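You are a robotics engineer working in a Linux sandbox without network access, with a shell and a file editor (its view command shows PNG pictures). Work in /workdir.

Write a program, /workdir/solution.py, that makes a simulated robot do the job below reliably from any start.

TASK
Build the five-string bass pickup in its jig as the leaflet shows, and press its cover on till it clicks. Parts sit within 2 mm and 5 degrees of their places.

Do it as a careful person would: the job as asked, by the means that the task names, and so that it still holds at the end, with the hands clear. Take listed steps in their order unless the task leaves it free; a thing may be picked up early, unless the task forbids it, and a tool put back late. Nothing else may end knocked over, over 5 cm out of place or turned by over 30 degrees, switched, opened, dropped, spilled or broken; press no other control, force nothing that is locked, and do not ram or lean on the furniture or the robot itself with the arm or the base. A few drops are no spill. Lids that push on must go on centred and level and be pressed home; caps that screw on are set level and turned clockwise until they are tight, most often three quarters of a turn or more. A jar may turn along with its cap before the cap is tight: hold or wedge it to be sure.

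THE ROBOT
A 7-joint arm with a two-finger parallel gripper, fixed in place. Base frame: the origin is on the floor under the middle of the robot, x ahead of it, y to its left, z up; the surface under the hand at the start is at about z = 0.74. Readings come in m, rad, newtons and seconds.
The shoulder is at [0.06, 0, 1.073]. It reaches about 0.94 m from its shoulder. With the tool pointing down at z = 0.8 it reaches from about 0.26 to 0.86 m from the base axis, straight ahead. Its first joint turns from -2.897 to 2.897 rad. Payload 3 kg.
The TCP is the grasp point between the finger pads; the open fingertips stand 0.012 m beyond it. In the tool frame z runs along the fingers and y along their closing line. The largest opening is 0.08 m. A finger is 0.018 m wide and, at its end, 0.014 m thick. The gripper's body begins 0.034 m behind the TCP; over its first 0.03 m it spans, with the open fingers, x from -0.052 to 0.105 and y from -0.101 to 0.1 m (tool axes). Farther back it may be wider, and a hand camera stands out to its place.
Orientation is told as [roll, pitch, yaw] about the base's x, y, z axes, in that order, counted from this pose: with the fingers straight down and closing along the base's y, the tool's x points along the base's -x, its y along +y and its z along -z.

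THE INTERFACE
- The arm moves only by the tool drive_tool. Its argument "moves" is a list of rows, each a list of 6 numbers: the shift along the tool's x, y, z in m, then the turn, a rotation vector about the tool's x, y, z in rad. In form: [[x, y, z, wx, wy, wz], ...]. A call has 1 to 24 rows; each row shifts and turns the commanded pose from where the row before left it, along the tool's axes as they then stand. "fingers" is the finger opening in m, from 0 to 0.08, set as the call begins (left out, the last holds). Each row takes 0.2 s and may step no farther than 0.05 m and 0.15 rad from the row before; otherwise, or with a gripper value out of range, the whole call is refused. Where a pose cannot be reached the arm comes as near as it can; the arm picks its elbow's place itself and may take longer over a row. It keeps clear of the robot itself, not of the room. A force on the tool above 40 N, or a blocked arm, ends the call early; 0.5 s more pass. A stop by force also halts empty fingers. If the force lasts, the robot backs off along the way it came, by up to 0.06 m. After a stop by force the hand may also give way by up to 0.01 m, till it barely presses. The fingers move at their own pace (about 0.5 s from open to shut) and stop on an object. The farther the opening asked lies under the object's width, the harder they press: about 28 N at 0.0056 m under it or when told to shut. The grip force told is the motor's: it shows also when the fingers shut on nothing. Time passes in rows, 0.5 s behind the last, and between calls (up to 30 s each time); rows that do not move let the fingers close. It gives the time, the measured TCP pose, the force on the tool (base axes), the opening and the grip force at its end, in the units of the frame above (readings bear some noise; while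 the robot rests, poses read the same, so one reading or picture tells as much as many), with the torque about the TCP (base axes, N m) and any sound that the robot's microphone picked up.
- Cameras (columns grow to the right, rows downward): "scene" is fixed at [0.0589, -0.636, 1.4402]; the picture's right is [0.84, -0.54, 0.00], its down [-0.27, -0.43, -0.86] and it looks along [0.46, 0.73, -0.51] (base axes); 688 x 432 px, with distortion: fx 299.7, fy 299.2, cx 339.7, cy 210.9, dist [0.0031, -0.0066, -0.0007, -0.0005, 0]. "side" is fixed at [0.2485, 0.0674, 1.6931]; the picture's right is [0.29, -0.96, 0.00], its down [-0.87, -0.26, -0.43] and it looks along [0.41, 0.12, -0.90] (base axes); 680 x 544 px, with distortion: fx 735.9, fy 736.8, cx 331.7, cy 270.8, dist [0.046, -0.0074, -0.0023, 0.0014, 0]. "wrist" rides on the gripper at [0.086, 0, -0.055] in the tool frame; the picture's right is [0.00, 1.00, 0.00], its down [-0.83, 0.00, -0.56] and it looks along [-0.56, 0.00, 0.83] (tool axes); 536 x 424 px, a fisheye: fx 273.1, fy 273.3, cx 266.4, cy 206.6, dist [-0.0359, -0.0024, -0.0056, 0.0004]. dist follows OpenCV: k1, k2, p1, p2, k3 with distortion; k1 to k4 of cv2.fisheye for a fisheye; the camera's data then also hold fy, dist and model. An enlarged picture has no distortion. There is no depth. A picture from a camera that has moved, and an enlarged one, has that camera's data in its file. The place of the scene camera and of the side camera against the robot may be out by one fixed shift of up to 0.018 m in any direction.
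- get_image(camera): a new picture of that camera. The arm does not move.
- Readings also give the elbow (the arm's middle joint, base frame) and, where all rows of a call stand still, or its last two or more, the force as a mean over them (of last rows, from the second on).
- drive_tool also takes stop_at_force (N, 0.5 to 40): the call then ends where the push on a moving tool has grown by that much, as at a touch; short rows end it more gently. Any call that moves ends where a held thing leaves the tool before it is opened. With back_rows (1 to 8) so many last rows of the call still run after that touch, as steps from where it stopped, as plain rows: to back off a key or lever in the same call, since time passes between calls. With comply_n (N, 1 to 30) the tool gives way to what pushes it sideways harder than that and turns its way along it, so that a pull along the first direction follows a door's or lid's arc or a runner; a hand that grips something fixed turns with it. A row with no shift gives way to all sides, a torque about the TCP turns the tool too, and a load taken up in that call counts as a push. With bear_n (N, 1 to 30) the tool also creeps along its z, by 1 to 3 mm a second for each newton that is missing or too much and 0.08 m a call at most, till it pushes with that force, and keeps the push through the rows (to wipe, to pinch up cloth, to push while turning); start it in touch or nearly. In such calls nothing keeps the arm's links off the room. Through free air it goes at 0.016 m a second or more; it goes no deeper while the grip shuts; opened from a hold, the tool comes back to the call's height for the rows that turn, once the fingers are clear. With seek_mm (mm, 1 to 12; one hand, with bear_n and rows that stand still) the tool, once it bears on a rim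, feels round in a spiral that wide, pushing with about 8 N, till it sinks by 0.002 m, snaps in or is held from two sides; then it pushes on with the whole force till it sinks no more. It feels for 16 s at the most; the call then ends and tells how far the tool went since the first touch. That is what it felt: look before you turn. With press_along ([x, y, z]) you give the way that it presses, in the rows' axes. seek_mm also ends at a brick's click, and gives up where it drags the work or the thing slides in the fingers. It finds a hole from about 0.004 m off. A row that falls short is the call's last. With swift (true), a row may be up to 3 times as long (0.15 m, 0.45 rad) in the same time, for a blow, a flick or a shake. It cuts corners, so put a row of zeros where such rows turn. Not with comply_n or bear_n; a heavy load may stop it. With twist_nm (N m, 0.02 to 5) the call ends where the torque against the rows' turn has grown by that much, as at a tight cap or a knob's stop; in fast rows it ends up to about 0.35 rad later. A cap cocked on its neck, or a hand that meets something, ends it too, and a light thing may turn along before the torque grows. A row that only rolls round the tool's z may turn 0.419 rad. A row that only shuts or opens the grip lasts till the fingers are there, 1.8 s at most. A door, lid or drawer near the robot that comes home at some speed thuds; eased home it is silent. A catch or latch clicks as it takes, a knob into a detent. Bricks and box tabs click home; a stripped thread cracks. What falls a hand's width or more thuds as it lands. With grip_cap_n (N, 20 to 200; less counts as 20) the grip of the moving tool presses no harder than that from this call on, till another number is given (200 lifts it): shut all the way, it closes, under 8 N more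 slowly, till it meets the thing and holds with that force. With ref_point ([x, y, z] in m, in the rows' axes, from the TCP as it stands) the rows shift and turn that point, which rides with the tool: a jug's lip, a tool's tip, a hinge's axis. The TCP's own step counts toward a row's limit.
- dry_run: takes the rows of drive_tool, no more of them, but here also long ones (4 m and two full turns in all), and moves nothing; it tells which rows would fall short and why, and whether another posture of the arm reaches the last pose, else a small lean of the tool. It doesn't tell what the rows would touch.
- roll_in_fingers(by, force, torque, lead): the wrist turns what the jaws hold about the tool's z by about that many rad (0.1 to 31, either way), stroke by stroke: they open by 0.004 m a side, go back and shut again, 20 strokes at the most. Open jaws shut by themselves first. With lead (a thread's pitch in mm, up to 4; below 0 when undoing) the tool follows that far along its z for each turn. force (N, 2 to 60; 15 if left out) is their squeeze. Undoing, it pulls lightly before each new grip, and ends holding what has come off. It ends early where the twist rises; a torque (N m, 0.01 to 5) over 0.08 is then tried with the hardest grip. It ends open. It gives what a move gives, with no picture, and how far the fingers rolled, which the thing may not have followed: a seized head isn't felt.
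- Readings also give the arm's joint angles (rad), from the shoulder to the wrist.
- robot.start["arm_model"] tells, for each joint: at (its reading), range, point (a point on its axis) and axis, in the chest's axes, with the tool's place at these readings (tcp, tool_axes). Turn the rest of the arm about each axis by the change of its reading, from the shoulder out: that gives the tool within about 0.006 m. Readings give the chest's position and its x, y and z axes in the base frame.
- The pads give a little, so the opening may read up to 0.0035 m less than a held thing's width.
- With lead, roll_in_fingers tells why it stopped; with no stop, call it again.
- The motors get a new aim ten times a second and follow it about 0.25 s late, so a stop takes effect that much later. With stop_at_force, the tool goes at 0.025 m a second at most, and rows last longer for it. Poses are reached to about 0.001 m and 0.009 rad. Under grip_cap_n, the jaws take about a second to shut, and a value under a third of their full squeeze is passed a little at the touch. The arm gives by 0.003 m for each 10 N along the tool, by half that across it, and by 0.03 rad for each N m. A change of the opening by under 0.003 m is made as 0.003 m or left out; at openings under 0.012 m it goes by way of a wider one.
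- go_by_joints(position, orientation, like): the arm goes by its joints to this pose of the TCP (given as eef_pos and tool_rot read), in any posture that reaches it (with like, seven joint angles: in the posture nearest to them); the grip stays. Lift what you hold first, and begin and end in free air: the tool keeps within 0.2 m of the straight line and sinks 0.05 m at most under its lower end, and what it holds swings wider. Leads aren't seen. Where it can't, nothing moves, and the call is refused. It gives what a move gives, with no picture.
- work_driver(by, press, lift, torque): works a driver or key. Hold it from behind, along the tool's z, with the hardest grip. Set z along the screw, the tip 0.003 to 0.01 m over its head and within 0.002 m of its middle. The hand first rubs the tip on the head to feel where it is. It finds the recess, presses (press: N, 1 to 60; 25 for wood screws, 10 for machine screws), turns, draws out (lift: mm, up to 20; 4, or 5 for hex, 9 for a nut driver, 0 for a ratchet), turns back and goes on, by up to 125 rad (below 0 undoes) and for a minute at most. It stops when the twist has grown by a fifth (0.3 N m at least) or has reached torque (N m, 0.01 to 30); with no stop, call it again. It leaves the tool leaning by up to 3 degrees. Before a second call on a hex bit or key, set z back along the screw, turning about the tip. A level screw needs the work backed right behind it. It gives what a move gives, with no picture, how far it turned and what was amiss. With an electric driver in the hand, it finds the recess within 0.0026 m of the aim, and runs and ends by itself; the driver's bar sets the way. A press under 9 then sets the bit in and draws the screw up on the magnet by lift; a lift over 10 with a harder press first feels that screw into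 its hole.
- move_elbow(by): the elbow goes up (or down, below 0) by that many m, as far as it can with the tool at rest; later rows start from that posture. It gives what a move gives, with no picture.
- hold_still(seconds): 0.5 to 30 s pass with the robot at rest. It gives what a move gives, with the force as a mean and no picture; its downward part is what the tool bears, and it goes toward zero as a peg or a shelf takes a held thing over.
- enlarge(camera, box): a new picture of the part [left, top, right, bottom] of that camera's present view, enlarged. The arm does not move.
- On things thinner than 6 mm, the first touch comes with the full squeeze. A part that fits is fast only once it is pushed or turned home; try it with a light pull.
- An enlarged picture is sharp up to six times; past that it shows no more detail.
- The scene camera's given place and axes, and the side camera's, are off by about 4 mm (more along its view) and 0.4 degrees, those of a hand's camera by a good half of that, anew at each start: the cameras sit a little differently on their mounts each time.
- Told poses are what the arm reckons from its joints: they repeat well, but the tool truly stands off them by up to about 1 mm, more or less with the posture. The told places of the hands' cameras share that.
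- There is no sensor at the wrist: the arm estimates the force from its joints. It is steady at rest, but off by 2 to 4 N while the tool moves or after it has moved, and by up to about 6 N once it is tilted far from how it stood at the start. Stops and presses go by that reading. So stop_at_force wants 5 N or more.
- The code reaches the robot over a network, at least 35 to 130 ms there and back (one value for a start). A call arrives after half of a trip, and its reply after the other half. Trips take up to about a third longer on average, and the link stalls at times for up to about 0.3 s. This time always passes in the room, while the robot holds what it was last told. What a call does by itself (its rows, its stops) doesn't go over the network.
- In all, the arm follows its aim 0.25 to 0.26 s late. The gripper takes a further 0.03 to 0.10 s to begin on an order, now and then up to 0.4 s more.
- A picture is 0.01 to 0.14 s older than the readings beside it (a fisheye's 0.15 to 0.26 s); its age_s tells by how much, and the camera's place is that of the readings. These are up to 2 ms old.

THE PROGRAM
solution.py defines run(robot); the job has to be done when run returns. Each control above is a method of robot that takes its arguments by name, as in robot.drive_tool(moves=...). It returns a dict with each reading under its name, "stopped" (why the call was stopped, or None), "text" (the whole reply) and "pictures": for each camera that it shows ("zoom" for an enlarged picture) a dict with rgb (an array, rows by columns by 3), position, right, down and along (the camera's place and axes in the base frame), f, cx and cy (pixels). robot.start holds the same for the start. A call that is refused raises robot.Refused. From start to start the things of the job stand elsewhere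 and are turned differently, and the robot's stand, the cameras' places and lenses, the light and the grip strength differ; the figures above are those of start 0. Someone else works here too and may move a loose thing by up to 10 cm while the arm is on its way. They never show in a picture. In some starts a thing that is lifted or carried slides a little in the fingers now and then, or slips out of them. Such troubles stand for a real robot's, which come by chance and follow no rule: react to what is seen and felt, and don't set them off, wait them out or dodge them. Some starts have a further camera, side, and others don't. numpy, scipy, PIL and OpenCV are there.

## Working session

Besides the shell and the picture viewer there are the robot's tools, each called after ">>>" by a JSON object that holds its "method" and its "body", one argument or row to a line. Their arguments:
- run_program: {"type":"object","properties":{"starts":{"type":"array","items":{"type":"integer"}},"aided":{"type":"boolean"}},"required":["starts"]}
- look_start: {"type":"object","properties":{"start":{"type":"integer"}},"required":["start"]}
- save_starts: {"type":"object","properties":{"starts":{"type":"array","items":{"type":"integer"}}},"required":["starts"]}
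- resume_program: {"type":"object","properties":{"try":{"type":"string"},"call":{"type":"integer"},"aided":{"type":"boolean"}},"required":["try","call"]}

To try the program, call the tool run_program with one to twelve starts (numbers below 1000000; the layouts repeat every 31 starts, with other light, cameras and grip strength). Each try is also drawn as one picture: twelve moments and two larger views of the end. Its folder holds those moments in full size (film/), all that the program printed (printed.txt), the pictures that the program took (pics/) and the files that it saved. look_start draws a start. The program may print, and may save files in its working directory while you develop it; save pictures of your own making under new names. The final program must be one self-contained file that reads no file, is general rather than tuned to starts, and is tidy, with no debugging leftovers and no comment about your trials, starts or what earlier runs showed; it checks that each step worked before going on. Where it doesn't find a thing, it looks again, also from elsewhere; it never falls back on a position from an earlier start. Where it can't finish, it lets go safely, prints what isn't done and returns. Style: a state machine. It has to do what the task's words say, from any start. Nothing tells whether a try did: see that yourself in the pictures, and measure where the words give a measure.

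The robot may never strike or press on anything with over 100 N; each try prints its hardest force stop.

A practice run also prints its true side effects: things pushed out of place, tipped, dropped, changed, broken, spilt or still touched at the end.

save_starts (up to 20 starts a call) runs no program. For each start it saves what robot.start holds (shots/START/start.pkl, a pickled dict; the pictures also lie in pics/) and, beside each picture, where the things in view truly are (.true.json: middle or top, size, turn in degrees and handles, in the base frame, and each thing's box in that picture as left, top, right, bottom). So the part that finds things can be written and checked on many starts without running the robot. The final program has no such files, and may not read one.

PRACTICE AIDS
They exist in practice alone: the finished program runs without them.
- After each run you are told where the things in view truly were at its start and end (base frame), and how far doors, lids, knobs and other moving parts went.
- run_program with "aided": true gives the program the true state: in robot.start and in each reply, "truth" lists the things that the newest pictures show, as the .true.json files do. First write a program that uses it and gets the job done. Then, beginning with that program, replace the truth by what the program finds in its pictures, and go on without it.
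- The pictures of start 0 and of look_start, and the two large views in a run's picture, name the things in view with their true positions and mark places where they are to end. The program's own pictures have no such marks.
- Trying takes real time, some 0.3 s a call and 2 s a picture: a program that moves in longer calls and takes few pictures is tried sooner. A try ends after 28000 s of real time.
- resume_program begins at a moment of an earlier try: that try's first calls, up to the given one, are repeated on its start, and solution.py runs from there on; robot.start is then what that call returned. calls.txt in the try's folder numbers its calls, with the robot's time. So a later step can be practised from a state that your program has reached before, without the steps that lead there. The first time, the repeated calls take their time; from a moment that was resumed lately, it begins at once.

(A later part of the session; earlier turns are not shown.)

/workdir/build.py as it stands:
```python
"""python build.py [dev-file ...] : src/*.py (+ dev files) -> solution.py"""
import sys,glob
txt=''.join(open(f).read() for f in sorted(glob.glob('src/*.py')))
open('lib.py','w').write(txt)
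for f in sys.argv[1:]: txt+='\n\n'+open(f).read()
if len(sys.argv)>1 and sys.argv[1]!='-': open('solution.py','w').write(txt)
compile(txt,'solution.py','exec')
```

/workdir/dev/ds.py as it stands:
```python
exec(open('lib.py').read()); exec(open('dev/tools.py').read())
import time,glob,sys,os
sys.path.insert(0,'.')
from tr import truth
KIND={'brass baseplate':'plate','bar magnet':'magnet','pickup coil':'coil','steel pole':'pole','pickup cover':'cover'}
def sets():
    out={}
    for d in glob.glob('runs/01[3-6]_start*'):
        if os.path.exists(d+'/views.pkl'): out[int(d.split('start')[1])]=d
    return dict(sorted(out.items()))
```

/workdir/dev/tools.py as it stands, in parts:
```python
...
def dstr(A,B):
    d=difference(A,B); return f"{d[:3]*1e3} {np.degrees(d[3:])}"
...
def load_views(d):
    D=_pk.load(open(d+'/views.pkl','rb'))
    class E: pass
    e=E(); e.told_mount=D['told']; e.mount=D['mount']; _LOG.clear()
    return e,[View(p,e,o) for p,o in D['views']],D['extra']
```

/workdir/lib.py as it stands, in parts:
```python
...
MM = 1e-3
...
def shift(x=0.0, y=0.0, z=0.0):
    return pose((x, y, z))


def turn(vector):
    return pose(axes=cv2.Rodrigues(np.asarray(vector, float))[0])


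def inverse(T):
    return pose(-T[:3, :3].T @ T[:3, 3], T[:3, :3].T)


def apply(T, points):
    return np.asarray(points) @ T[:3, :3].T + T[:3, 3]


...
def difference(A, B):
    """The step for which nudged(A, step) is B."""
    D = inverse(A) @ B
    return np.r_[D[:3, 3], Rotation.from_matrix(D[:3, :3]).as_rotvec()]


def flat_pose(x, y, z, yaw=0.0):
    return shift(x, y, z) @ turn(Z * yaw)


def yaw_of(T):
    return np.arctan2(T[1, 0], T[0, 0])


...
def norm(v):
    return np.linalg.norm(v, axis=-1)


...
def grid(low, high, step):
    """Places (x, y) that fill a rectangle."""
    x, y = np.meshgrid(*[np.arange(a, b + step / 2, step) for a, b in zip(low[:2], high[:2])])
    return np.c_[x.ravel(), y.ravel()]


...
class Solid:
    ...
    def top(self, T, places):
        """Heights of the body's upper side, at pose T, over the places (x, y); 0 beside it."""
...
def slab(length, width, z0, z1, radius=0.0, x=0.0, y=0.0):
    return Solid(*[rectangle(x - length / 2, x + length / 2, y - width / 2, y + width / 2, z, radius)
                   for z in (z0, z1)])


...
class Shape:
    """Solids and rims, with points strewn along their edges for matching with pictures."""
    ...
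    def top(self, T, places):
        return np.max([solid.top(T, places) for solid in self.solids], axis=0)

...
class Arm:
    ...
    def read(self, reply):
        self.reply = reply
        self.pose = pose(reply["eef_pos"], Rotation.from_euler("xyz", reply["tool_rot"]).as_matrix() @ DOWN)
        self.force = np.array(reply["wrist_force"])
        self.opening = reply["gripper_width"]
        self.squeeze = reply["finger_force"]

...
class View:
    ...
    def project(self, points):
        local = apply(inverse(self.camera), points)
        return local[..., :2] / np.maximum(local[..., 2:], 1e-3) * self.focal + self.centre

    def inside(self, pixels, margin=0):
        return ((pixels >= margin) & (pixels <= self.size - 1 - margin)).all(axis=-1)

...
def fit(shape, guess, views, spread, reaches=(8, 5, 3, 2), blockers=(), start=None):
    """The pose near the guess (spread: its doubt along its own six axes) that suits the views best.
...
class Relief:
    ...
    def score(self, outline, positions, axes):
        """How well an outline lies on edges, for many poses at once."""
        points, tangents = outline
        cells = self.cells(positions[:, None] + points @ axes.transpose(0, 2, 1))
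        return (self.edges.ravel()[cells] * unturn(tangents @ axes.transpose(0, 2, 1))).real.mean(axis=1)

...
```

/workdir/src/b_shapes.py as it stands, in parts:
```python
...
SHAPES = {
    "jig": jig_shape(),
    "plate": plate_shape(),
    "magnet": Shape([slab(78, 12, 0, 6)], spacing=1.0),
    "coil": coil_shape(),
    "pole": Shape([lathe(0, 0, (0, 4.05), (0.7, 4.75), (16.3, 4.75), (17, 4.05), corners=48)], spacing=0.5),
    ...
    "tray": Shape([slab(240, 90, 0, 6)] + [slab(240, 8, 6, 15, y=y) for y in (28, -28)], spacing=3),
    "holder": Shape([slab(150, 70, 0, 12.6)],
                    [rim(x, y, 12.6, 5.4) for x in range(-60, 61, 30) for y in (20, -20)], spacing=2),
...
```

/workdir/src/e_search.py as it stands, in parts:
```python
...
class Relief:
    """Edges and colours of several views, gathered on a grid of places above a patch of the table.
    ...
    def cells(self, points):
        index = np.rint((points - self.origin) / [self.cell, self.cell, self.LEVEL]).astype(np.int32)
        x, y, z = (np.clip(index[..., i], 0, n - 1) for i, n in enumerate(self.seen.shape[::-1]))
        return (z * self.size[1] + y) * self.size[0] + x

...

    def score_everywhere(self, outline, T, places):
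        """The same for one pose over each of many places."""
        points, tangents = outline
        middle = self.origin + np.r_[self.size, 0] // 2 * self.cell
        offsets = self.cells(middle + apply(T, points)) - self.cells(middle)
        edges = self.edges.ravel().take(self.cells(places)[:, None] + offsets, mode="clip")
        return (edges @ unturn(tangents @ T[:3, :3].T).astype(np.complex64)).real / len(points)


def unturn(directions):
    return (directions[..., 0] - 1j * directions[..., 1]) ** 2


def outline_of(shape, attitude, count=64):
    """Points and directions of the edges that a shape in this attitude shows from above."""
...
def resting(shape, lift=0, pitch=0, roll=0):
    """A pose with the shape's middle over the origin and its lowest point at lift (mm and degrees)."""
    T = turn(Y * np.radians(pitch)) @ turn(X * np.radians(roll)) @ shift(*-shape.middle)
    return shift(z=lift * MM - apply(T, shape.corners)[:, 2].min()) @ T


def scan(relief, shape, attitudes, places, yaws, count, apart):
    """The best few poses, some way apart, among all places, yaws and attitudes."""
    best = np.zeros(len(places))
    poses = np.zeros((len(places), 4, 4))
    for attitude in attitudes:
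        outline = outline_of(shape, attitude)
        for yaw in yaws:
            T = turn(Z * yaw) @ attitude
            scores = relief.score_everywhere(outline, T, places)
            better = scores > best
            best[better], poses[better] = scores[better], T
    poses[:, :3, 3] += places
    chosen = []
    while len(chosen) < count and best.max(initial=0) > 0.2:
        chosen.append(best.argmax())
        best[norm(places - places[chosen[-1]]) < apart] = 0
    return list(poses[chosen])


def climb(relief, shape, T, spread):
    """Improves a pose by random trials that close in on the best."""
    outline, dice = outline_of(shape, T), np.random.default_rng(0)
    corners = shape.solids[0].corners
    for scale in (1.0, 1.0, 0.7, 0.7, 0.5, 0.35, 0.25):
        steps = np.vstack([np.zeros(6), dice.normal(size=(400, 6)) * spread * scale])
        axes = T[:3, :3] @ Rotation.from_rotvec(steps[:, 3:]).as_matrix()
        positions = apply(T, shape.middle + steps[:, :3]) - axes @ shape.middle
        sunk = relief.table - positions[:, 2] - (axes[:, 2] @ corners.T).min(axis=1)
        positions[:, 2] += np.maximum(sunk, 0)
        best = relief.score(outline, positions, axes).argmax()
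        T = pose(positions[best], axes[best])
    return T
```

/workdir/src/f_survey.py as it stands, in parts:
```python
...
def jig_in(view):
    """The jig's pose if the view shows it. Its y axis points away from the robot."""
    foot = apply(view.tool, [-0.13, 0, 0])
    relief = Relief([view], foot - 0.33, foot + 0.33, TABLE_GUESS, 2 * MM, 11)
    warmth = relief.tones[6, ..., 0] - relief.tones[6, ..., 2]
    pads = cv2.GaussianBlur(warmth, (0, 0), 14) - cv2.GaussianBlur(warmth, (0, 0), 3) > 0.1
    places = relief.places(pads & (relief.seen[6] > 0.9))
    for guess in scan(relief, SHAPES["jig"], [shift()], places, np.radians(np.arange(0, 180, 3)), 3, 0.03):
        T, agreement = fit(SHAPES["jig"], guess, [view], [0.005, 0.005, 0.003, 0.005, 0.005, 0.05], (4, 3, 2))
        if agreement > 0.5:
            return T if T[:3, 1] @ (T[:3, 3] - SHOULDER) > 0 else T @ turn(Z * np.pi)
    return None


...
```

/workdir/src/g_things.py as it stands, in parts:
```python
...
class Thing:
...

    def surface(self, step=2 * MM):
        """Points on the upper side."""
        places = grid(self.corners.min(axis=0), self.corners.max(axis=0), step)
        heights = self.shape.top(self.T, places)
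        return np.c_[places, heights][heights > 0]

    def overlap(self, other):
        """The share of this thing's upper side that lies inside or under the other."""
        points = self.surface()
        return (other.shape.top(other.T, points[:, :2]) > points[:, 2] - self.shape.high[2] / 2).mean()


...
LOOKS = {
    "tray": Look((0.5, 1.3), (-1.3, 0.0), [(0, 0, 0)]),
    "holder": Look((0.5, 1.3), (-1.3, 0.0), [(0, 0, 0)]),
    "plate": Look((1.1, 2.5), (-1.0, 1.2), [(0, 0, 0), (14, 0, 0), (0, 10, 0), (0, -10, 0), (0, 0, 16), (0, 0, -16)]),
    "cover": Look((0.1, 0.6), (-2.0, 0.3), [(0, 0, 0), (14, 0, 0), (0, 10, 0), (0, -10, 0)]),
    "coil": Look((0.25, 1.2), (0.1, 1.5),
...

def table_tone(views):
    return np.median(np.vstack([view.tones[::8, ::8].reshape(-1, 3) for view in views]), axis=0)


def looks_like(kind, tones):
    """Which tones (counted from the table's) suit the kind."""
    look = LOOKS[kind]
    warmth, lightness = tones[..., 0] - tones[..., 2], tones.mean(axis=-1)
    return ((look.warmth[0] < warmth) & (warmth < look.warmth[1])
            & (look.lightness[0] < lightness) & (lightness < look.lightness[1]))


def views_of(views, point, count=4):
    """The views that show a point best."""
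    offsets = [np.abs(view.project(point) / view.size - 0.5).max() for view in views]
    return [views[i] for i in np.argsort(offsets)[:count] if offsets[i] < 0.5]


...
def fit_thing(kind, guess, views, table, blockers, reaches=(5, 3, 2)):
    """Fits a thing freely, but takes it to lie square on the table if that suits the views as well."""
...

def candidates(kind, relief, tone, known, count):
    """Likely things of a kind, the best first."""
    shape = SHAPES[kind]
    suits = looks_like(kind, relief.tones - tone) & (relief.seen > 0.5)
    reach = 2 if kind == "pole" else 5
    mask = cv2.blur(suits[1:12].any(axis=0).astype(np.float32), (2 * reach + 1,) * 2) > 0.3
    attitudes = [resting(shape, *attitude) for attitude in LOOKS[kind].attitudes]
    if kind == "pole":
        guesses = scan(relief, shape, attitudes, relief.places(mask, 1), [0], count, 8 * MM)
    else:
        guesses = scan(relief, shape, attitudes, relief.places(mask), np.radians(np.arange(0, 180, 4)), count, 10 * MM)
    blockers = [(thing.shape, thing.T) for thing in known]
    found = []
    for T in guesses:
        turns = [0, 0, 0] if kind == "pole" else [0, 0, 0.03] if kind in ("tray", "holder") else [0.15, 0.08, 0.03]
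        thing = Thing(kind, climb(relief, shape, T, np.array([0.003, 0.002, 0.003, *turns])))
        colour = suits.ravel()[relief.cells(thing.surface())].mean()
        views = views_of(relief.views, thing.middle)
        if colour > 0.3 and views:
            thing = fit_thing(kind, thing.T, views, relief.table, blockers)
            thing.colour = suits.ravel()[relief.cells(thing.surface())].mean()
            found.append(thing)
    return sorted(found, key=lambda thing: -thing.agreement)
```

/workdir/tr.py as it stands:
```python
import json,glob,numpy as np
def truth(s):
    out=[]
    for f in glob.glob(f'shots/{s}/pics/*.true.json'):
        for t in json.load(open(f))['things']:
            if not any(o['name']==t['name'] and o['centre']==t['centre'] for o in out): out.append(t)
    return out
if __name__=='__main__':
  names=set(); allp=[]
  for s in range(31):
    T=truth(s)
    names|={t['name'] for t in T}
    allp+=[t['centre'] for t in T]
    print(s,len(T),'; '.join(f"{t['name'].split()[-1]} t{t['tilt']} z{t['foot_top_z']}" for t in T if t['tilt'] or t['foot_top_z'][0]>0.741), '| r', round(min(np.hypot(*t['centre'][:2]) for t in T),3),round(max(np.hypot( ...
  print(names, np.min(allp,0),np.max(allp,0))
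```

View /workdir/v/a.png

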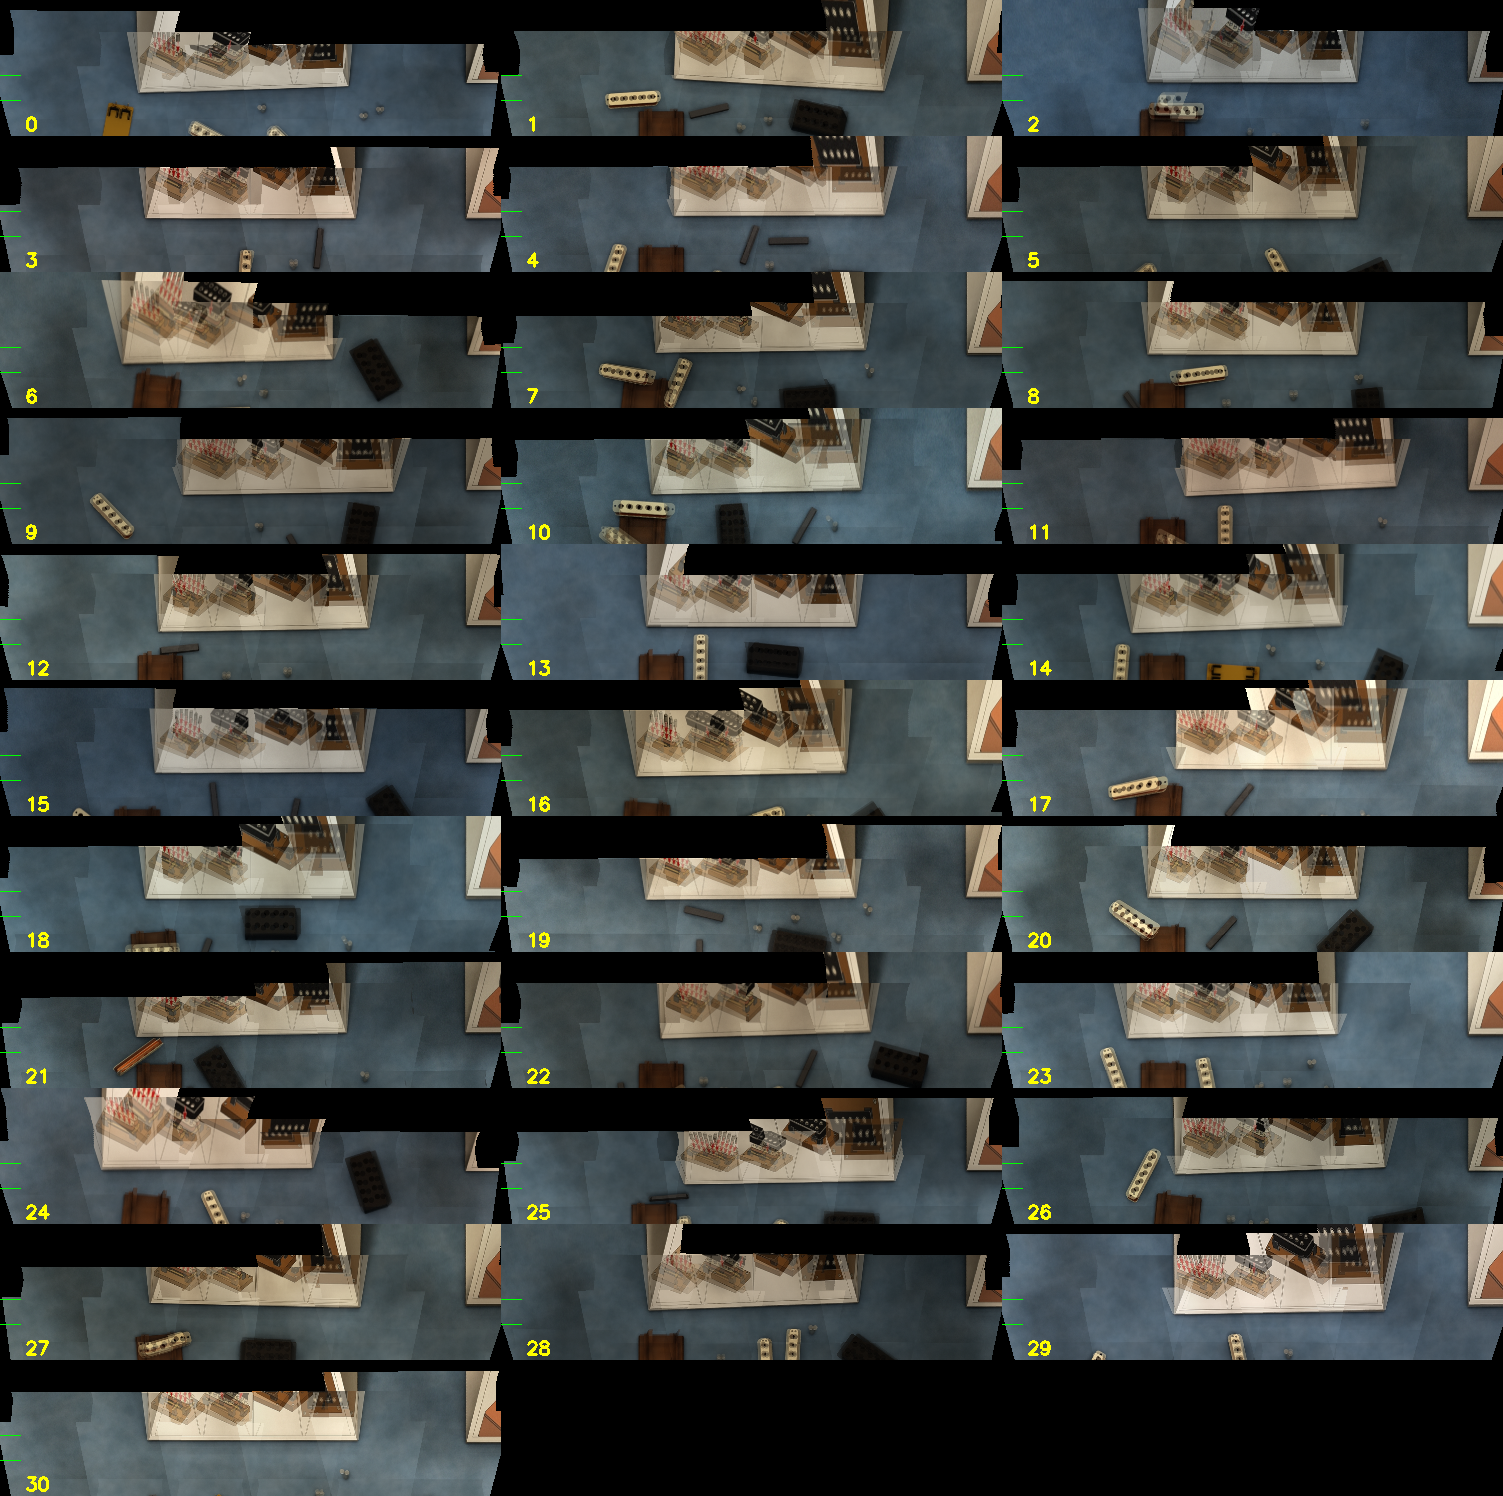

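```bash
cd /workdir && python - <<'E'
import re
s=open('src/b_shapes.py').read()
s=s.replace('''    "holder": Shape(''','''    "leaflet": Shape([slab(420, 297, -1, 0, y=148.5)], spacing=5),
    "holder": Shape(''')
open('src/b_shapes.py','w').write(s)

s=open('src/e_search.py').read()
old=s[s.index('    def score_everywhere'):s.index('def unturn')]
new='''    def gather(self, volume, points, places):
        """The volume's values at the points, as they stand over each of many places."""
        middle = self.origin + np.r_[self.size, 0] // 2 * self.cell
        offsets = self.cells(middle + points) - self.cells(middle)
        return volume.ravel().take(self.cells(places)[:, None] + offsets, mode="clip")


'''
s=s.replace(old,new)
old=s[s.index('def scan('):s.index('def climb(')]
new='''def upper_side(shape, T, step=2 * MM):
    corners = apply(T, shape.corners)
    places = grid(corners.min(axis=0) + step / 2, corners.max(axis=0), step)
    heights = shape.top(shift(z=1) @ T, places)
    return np.c_[places, heights - 1][heights > 0]


def scan(relief, shape, attitudes, places, yaws, apart, suits=None):
    """Yields the best poses, some way apart, among all places, yaws and attitudes.

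    They are judged by the edges round them and, if given, by a volume that tells where the colour suits."""
    best = np.zeros(len(places))
    poses = np.zeros((len(places), 4, 4))
    for attitude in attitudes:
        points, tangents = outline_of(shape, attitude)
        face = upper_side(shape, attitude)
        face = np.random.default_rng(0).permutation(face)[:24]
        for yaw in yaws:
            T = turn(Z * yaw) @ attitude
            directions = unturn(tangents @ T[:3, :3].T).astype(np.complex64)
            scores = (relief.gather(relief.edges, apply(T, points), places) @ directions).real / len(points)
            if suits is not None:
                scores *= np.minimum(1.4 * relief.gather(suits, apply(turn(Z * yaw), face), places).mean(axis=1), 1)
            better = scores > best
            best[better], poses[better] = scores[better], T
    poses[:, :3, 3] += places
    while best.max(initial=0) > 0.2:
        chosen = best.argmax()
        best[norm(places - places[chosen]) < apart] = 0
        yield poses[chosen]


'''
s=s.replace(old,new)
open('src/e_search.py','w').write(s)

s=open('src/f_survey.py').read()
s=s.replace('''    for guess in scan(relief, SHAPES["jig"], [shift()], places, np.radians(np.arange(0, 180, 3)), 3, 0.03):
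''','''    guesses = scan(relief, SHAPES["jig"], [shift()], places, np.radians(np.arange(0, 180, 3)), 0.03)
    for guess in itertools.islice(guesses, 3):
''')
open('src/f_survey.py','w').write(s)

s=open('src/g_things.py').read()
old=s[s.index('    def surface('):s.index('    def overlap(')]
s=s.replace(old,'''    def surface(self, step=2 * MM):
        return upper_side(self.shape, self.T, step)

''')
s=s[:s.index('def candidates(')]
s+='''def find_leaflet(relief, tone, jig):
    """The leaflet, which leans back behind the jig: found by the bright edge at its foot."""
    bright = (relief.tones[0] - tone).mean(axis=-1) > 0.45
    along = np.linspace(-0.21, 0.21, 60)[:, None] * X
    places = apply(jig, np.c_[grid((-0.2, 0.15), (0.2, 0.34), 3 * MM)] @ np.eye(2, 3)) * [1, 1, 0] + Z * relief.table
    best, leaflet = 0.5, None
    for yaw in yaw_of(jig) + np.radians(np.arange(-15, 15.1, 0.5)):
        behind, before = (relief.gather(bright, apply(turn(Z * yaw), along + Y * side), places).mean(axis=1)
                          for side in (2 * MM, -2 * MM))
        scores = behind - before
        if scores.max() > best:
            best = scores.max()
            leaflet = Thing("leaflet", flat_pose(*places[scores.argmax()], yaw) @ turn(X * LEAFLET_SLOPE))
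    return leaflet


def heights_of(things, places, table):
    """The height of what is uppermost over each place (x, y)."""
    heights = np.full(len(places), table)
    for thing in things:
        corners = thing.corners[:, :2]
        near = ((places >= corners.min(axis=0)) & (places <= corners.max(axis=0))).all(axis=1)
        if near.any():
            heights[near] = np.maximum(heights[near], thing.shape.top(thing.T, places[near]))
    return heights


def supported(thing, known, table):
    """Whether the thing comes down to the table or to a known thing; it may lie on a thin unknown one."""
    corners = thing.corners
    lowest = corners[:, 2].min()
    below = heights_of(known, thing.surface()[:, :2], table).max()
    return table - 4 * MM < lowest < below + (4 if thing.kind == "pole" else 13) * MM


def candidates(kind, relief, tone, known, count):
    """Things of a kind that the pictures bear out, the best first."""
    shape, look = SHAPES[kind], LOOKS[kind]
    places = relief.places(np.ones(relief.size[::-1], bool), 1)[:, :2]
    floor = heights_of(known, places, relief.table).reshape(relief.size[::-1]) - relief.table
    levels = np.arange(len(relief.seen))[:, None, None] * relief.LEVEL
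    suits = looks_like(kind, relief.tones - tone) & (relief.seen > 0.5) & ((levels > floor + 3 * MM) | (floor < MM))
    mask = cv2.blur(suits[1:12].any(axis=0).astype(np.float32), (5, 5) if kind == "pole" else (11, 11)) > 0.3
    attitudes = [resting(shape, *attitude) for attitude in look.attitudes]
    if kind == "pole":
        guesses = scan(relief, shape, attitudes, relief.places(mask, 1), [0], 8 * MM, suits)
    else:
        guesses = scan(relief, shape, attitudes, relief.places(mask), np.radians(np.arange(0, 180, 4)), 10 * MM, suits)
    turns = [0, 0, 0] if kind == "pole" else [0, 0, 0.03] if len(attitudes) == 1 else [0.15, 0.08, 0.03]
    found = []
    for guess in itertools.islice(guesses, count):
        T = climb(relief, shape, guess, np.array([0.003, 0.002, 0.003, *turns]))
        views = views_of(relief.views, apply(T, shape.middle))
        if views:
            thing = fit_thing(kind, T, views, relief.table, blockers_of(known))
            if suits.ravel()[relief.cells(thing.surface())].mean() > 0.3 and supported(thing, known, relief.table):
                found.append(thing)
    return sorted(found, key=lambda thing: -thing.agreement)
'''
s=s.replace('''def table_tone(''','''LEAFLET_SLOPE = np.radians(62)


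def blockers_of(things):
    return [(thing.shape, thing.T) for thing in things]


def table_tone(''')
open('src/g_things.py','w').write(s)
E
cat > dev/t_det.py <<'E'
exec(open('dev/ds.py').read())
for s,d in sets().items():
    if len(sys.argv)>1 and str(s%31) not in sys.argv[1:]: continue
    e,vs,x=load_views(d); J=x['jig']; vs=vs[x['n1']:]
    t0=time.time()
    C=apply(J,[[a,b,0] for a in (-0.46,0.46) for b in (-0.33,0.27)])
    R=Relief(vs,C.min(0),C.max(0),J[2,3]); tone=table_tone(vs)
    L=find_leaflet(R,tone,J)
    known=[Thing('jig',J),L]; TR=truth(s%31)
    L2,q=fit(L.shape,L.T,vs,[0.005,0.002,0.002,0.1,0.01,0.02],(20,12,8,4,2))
    o=f'{s%31}: L {(inverse(J)@L.T)[:2,3]*1e3} {np.degrees(difference(L.T,L2)[3]):.1f} {q:.1f}'
    for kind,n,cnt in (('tray',1,3),('holder',1,3),('plate',1,4),('cover',1,4),('coil',2,8),('magnet',2,10),('pole',10,20)):
        c=candidates(kind,R,tone,known,cnt); got=0; good=[]; bad=[]
        for t in c:
            ov=max([t.overlap(k) for k in known])
            tr=[q for q in TR if KIND[q['name']]==kind]
            dist=min([norm(t.middle-q['centre']) for q in tr],default=0)*1e3
            if ov>0.5: continue
            if got<n: 
                known.append(t); got+=1
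                if dist>3: o+=f' !!{kind} {t.agreement:.2f} d{dist:.0f}'
                else: good.append(t.agreement)
            else: bad.append(t.agreement)
        o+=f' {kind[:3]}'+('' if got==n else f'!!{got}')+f' {min(good,default=0):.2f}'+(f'/{max(bad):.2f}' if bad else '')
    print(o,f'{time.time()-t0:.0f}s',flush=True)
    _pk.dump([(k.kind,k.T) for k in known],open(f'v/known{s%31}.pkl','wb'))
E
python build.py; export OMP_NUM_THREADS=1 OPENBLAS_NUM_THREADS=1; (python dev/t_det.py $(seq 0 15) > v/o1.txt 2>&1 &  python dev/t_det.py $(seq 16 30) > v/o2.txt 2>&1; wait); cat v/o1.txt v/o2.txt
```

```text
0: L [ 25. 225.] -2.9 0.6 tra 0.77 hol 0.96 pla 0.81 cov 0.83 coi 0.81/0.59 mag 0.84/0.46 pol 0.57/0.52 8s
1: L [ 58. 234.] 1.7 0.9 tra 0.71 hol 0.88 pla 0.82 cov 0.78 !!coil 0.47 d262 !!coil 0.44 d333 coi 0.00/0.43 mag 0.86/0.80 pol 0.54/0.53 12s
2: L [ -8. 246.] 6.4 0.7 tra 0.72 hol 0.83 pla 0.81 cov 0.87/0.22 !!coil 0.44 d303 !!coil 0.44 d216 coi 0.00/0.00 mag 0.89/0.55 pol 0.57/0.43 11s
3: L [ -5. 237.] 3.4 0.8 tra 0.77 hol 0.94 pla 0.80 cov 0.83 !!coil 0.48 d156 coi 0.88/0.46 mag 0.83/0.52 pol 0.58/0.54 11s
4: L [ 52. 243.] -0.0 0.9 tra 0.75 hol 0.93 pla 0.81 cov 0.84/0.16 !!coil 0.45 d196 !!coil 0.44 d233 coi 0.00/0.43 mag 0.81/0.56 pol 0.58/0.49 11s
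5: L [ -5. 237.] -0.7 0.9 tra 0.79 hol 0.94 pla 0.83/0.30 cov 0.80 !!coil 0.47 d151 !!coil 0.45 d105 coi 0.00/0.40 mag 0.80/0.61 pol 0.54/0.54 11s
6: L [-35. 225.] -0.5 0.7 tra 0.44 hol 0.85 !!plate 0.55 d4 pla 0.00 !!cover 0.73 d4 cov 0.00/0.35 !!coil 0.35 d98 !!coil 0.27 d168 coi 0.00 mag 0.76/0.50 !!pole 0.65 d3 !!pole 0.52 d3 !!pole 0.50 d246 pol 0.52/0.39 7s
7: L [ 46. 246.] 1.0 0.7 tra 0.73 hol 0.94 pla 0.84 cov 0.81 !!coil 0.72 d3 coi 0.88/0.57 mag 0.85/0.41 !!pole 0.53 d200 pol 0.57/0.53 7s
8: L [ -5. 237.] 0.4 0.9 tra 0.71 hol 0.95 pla 0.78 cov 0.73 !!coil 0.48 d220 !!coil 0.47 d40 coi 0.00/0.45 !!magnet 0.59 d299 mag 0.88/0.55 pol 0.55/0.49 11s
9: L [ 73. 231.] 3.1 0.9 tra 0.76 hol 0.91 pla 0.80 cov 0.81 !!coil 0.48 d357 !!coil 0.48 d293 coi 0.00/0.47 mag 0.85/0.53 pol 0.54/0.50 11s
10: L [-32. 234.] 6.1 0.6 tra 0.60 hol 0.94 pla 0.80 cov 0.80/0.32 !!coil 0.54 d160 !!coil 0.44 d104 coi 0.00/0.44 mag 0.82/0.44 pol 0.56/0.44 7s
11: L [ 85. 237.] 4.0 0.7 tra 0.76 hol 0.88 pla 0.77 cov 0.74/0.15 !!coil 0.44 d69 !!coil 0.42 d145 coi 0.00/0.40 !!magnet 0.82 d256 mag 0.81/0.79 pol 0.53/0.50 9s
12: L [ 19. 231.] 5.6 0.7 tra 0.65 hol 0.92 pla 0.80 cov 0.78/0.26 !!coil 0.47 d294 !!coil 0.44 d255 coi 0.00 !!magnet 0.88 d3 mag 0.88/0.62 pol 0.55/0.53 9s
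13: L [ -5. 237.] -0.1 0.9 tra 0.78 hol 0.94 pla 0.76 cov 0.80 !!coil 0.48 d251 !!coil 0.48 d145 coi 0.00/0.44 !!magnet 0.73 d195 mag 0.87/0.67 !!pole 0.45 d204 pol 0.55 10s
14: L [-53. 231.] 0.8 0.6 tra 0.74 hol 0.89 pla 0.66/0.24 cov 0.79 !!coil 0.41 d147 !!coil 0.39 d234 coi 0.00 mag 0.56/0.38 !!pole 0.48 d3 pol 0.44/0.42 7s
15: L [ 16. 216.] -0.4 0.9 tra 0.74 hol 0.87 pla 0.73 cov 0.70/0.20 !!coil 0.44 d294 !!coil 0.43 d361 coi 0.00 mag 0.77/0.69 pol 0.55/0.44 10s
16: L [-197.  270.] 0.2 0.2 tra 0.66 hol 0.93 pla 0.81 cov 0.75 !!coil 0.46 d108 coi 0.71/0.44 mag 0.79/0.46 pol 0.55/0.40 8s
17: L [-194.  270.] 0.4 0.2 tra 0.65 hol 0.91 pla 0.77 cov 0.67 !!coil 0.44 d167 !!coil 0.41 d284 coi 0.00/0.41 mag 0.80/0.76 pol 0.51/0.43 8s
18: L [ 37. 240.] 0.4 0.3 tra 0.63 hol 0.89 pla 0.76 cov 0.83 !!coil 0.44 d129 !!coil 0.43 d165 coi 0.00 mag 0.80/0.55 pol 0.56/0.46 7s
19: L [ -2. 237.] 1.0 0.8 tra 0.63 hol 0.83 pla 0.64 cov 0.67/0.20 !!coil 0.37 d335 coi 0.65/0.37 mag 0.72/0.54 pol 0.49/0.47 7s
20: L [  4. 237.] 1.4 0.8 tra 0.77 hol 0.86 pla 0.74 cov 0.79/0.19 !!coil 0.54 d200 coi 0.76/0.45 mag 0.78/0.66 !!pole 0.43 d133 pol 0.55/0.41 10s
21: L [-23. 237.] -6.5 0.6 tra 0.75 hol 0.87 pla 0.75 cov 0.77/0.23 !!coil 0.49 d251 coi 0.80/0.47 !!magnet 0.77 d154 mag 0.78/0.76 !!pole 0.64 d4 !!pole 0.63 d3 pol 0.52/0.46 7s
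22: L [ 25. 237.] 0.4 0.9 tra 0.64 hol 0.87 pla 0.72 cov 0.66 !!coil 0.37 d126 !!coil 0.37 d145 coi 0.00/0.36 mag 0.80/0.51 pol 0.55/0.46 11s
23: L [-47. 234.] -5.6 0.7 tra 0.68 hol 0.88 pla 0.69 cov 0.77 !!coil 0.45 d86 coi 0.77/0.43 mag 0.81/0.52 !!pole 0.56 d3 pol 0.54/0.51 11s
24: L [-98. 243.] 1.1 0.8 tra 0.66 hol 0.91 pla 0.79 cov 0.72 !!coil 0.45 d137 coi 0.73/0.43 mag 0.80/0.79 pol 0.54/0.44 8s
25: L [ 82. 213.] 9.5 0.7 tra 0.63 hol 0.95 pla 0.74 cov 0.78 !!coil 0.61 d131 coi 0.83/0.44 mag 0.81 pol 0.54/0.50 7s
26: L [ 46. 237.] 3.1 0.8 tra 0.82 hol 0.93 pla 0.84 cov 0.80 !!coil 0.48 d144 !!coil 0.47 d157 coi 0.00/0.47 mag 0.87/0.72 pol 0.55/0.53 11s
Traceback (most recent call last):
  File "/workdir/dev/t_det.py", line 10, in <module>
    L2,q=fit(L.shape,L.T,vs,[0.005,0.002,0.002,0.1,0.01,0.02],(20,12,8,4,2))
             ^^^^^^^
AttributeError: 'NoneType' object has no attribute 'shape'
```

```bash
cd /workdir && cat > dev/t_c.py <<'E'
exec(open('dev/ds.py').read())
s=int(sys.argv[1]); kind=sys.argv[2]; d=sets()[62+s]
e,vs,x=load_views(d); J=x['jig']; vs=vs[x['n1']:]
C=apply(J,[[a,b,0] for a in (-0.46,0.46) for b in (-0.33,0.27)])
R=Relief(vs,C.min(0),C.max(0),J[2,3]); tone=table_tone(vs)
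known=[Thing('jig',J),find_leaflet(R,tone,J)]
print([apply(inverse(J),q['centre'])*1e3 for q in truth(s) if KIND[q['name']]==kind])
_c=climb
def climb(r,sh,T,sp):
    o=outline_of(sh,T); T2=_c(r,sh,T,sp); su=looks_like(kind,r.tones-tone)
    print(apply(inverse(J)@T,sh.middle)*1e3, r.score(o,T[None,:3,3],T[None,:3,:3]),r.score(o,T2[None,:3,3],T2[None,:3,:3]),su.ravel()[r.cells(upper_side(sh,T2))].mean().round(2)); return T2
for t in candidates(kind,R,tone,known,int(sys.argv[3])): print('->',apply(inverse(J),t.middle)*1e3,round(t.agreement,2))
E
python dev/t_c.py 1 coil 14; for i in 68 83 76; do tail -1 runs/01*_start$i/printed.txt; done
```

```text
[array([-233.96,    6.94,    8.89]), array([-237.22,  197.16,    5.89])]
[ 10.74 221.86  11.  ] [0.73] [0.83] 0.76
[ 95.58 217.49  11.  ] [0.72] [0.77] 0.66
[-29.56 224.03  11.  ] [0.71] [0.78] 0.59
[ 55.28 219.67  11.  ] [0.71] [0.8] 0.75
[-97.44 228.37  11.  ] [0.7] [0.81] 0.73
[-61.38 226.2   11.  ] [0.7] [0.81] 0.74
[ 23.47 221.84  11.  ] [0.69] [0.82] 0.73
[-16.84 224.02  11.  ] [0.67] [0.82] 0.77
[242.18 372.14  11.  ] [0.76] [0.88] 0.95
[108.31 217.47  11.  ] [0.66] [0.81] 0.7
[ 68.01 219.65  11.  ] [0.66] [0.81] 0.74
[ -1.99 221.87  11.  ] [0.66] [0.83] 0.75
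[131.64 215.32  11.  ] [0.65] [0.71] 0.7
[-48.65 226.18  11.  ] [0.64] [0.8] 0.75
-> [ 23.32 219.57  10.98] 0.47
-> [ 58.98 217.54  10.99] 0.46
-> [ 99.45 215.1   10.99] 0.45
-> [ 95.28 213.95  13.24] 0.44
-> [129.59 212.24  13.14] 0.44
-> [-35.37 224.83   9.83] 0.44
-> [-64.06 224.31  10.99] 0.43
-> [-26.36 221.62  10.98] 0.42
-> [-94.68 226.29  11.  ] 0.42
-> [ 50.33 218.55  11.  ] 0.42
-> [ -8.77 223.14  10.09] 0.42
-> [242.31 365.96  11.6 ] 0.0
6 [647.62 209.91 740.36] rot [  0.     0.   -90.19] [-0.24  0.11  0.91] [-0.01 -0.22  0.66]
6 [ 598.49 -190.68  739.05] rot [  0.     0.   -90.18] [ 1.18 -0.79  2.95] [ 0.07  0.14 -0.39]
6 [339.88 598.04 740.13] rot [ 0.    0.   -0.09] [-0.36 -2.08 -0.89] [-0.09  0.13 -0.18]
```

```bash
cd /workdir && cat > dev/t_cal.py <<'E'
exec(open('dev/ds.py').read())
for s,d in sets().items():
    if len(sys.argv)>1 and str(s%31) not in sys.argv[1:]: continue
    e,vs,x=load_views(d); J=x['jig']
    print('==',s%31,dstr(e.told_mount,e.mount))
    for v in vs[x['n0']:]:
        if not v.inside(v.project(apply(J,SHAPES['jig'].corners))).all(): continue
        T,q=fit(SHAPES['jig'],J,[v],[0.005]*3+[0.02]*3,(14,10,6,3,2)); print(v.n,dstr(J,T),round(q,2),v.picture.get('age_s'))
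E
python dev/t_cal.py 6 21 24
```

```text
== 6 [-0.24  0.11  0.91] [-0.01 -0.22  0.66]
3 [-0.62 -0.24  0.07] [-0.26 -0.09  0.06] 0.73 0.245
4 [ 0.03 -0.02 -0.1 ] [ 0.16 -0.12  0.04] 0.71 0.249
5 [1.15 0.12 0.04] [ 0.14 -0.44 -0.04] 0.71 0.232
6 [-0.26 -0.11 -0.24] [ 0.08 -0.12 -0.07] 0.75 0.235
7 [0.3  0.49 0.32] [-0.05 -0.2  -0.01] 0.68 0.238
8 [-0.03 -0.13 -0.16] [-0.15 -0.35  0.03] 0.68 0.231
16 [2.83 0.48 0.18] [ 0.78 -0.2  -0.1 ] 0.74 0.221
== 21 [ 1.18 -0.79  2.95] [ 0.07  0.14 -0.39]
1 [ 0.79 -0.39  0.12] [ 0.03  0.02 -0.07] 0.79 0.235
2 [-0.02 -0.05  0.1 ] [0.09 0.21 0.02] 0.79 0.226
3 [-1.23  0.4   0.14] [0.21 0.12 0.02] 0.8 0.229
4 [0.11 0.12 0.32] [ 0.06  0.08 -0.03] 0.8 0.22
5 [-0.3  -0.24 -0.34] [0.13 0.25 0.04] 0.77 0.224
6 [ 0.08  0.21 -0.42] [ 0.19  0.15 -0.  ] 0.77 0.236
14 [-2.02  0.14 -0.65] [0.42 0.22 0.03] 0.79 0.241
== 24 [-0.38  1.45 -5.34] [-0.04 -0.22  0.01]
1 [ 0.21 -0.05 -0.25] [-0.2  -0.01  0.04] 0.77 0.24
2 [0.03 0.07 0.06] [-0.1  -0.09  0.  ] 0.75 0.26
3 [-0.17 -0.02  0.31] [ 0.02 -0.02  0.02] 0.73 0.239
4 [-0.01  0.05 -0.08] [-0.12 -0.07 -0.05] 0.78 0.258
5 [ 0.07 -0.07 -0.19] [-0.1   0.09  0.01] 0.72 0.237
6 [-0.08 -0.15  0.27] [-0.13 -0.07 -0.02] 0.7 0.248
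14 [ 0.55  0.08 -0.16] [ 0.29 -0.    0.01] 0.77 0.242
```

```bash
cd /workdir && ls runs/011_start0/*.png | head -60 | xargs -n1 basename | tr '\n' ' '; python - <<'E'
import cv2,glob,numpy as np
fs=sorted(glob.glob('runs/011_start0/o*.png'))
sel=[f for f in fs if 'hover' in f or 'placed' in f]
sel=[sel[i] for i in (6,7,10,11,len(sel)-1)]+[fs[-1]]
ims=[]
for f in sel:
    im=cv2.imread(f); k=min(520/im.shape[1],420/im.shape[0]); im=cv2.resize(im,None,fx=k,fy=k,interpolation=cv2.INTER_AREA); c=np.zeros((420,520,3),np.uint8); c[:im.shape[0],:im.shape[1]]=im; ims.append(c)
cv2.imwrite('v/a.png',np.vstack([np.hstack(ims[:3]),np.hstack(ims[3:])]))
E
```

```text
film.png o01_plate.png o02_hover.png o03_placed.png o04_magnet.png o05_hover.png o06_placed.png o07_magnet.png o08_hover.png o09_placed.png o10_coil.png o11_hover.png o12_placed.png o13_coil.png o14_hover.png o15_placed.png o16_pole.png o17_hover.png o18_placed.png o19_pole.png o20_hover.png o21_placed.png o22_pole.png o23_hover.png o24_placed.png o25_pole.png o26_hover.png o27_placed.png o28_pole.png o29_hover.png o30_placed.png o31_pole.png o32_hover.png o33_placed.png o34_pole.png o35_hover.png o36_placed.png o37_pole.png o38_hover.png o39_placed.png o40_pole.png o41_hover.png o42_placed.png o43_pole.png o44_hover.png o45_placed.png o46_cover.png o47_hover.png o48_end.png 
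```

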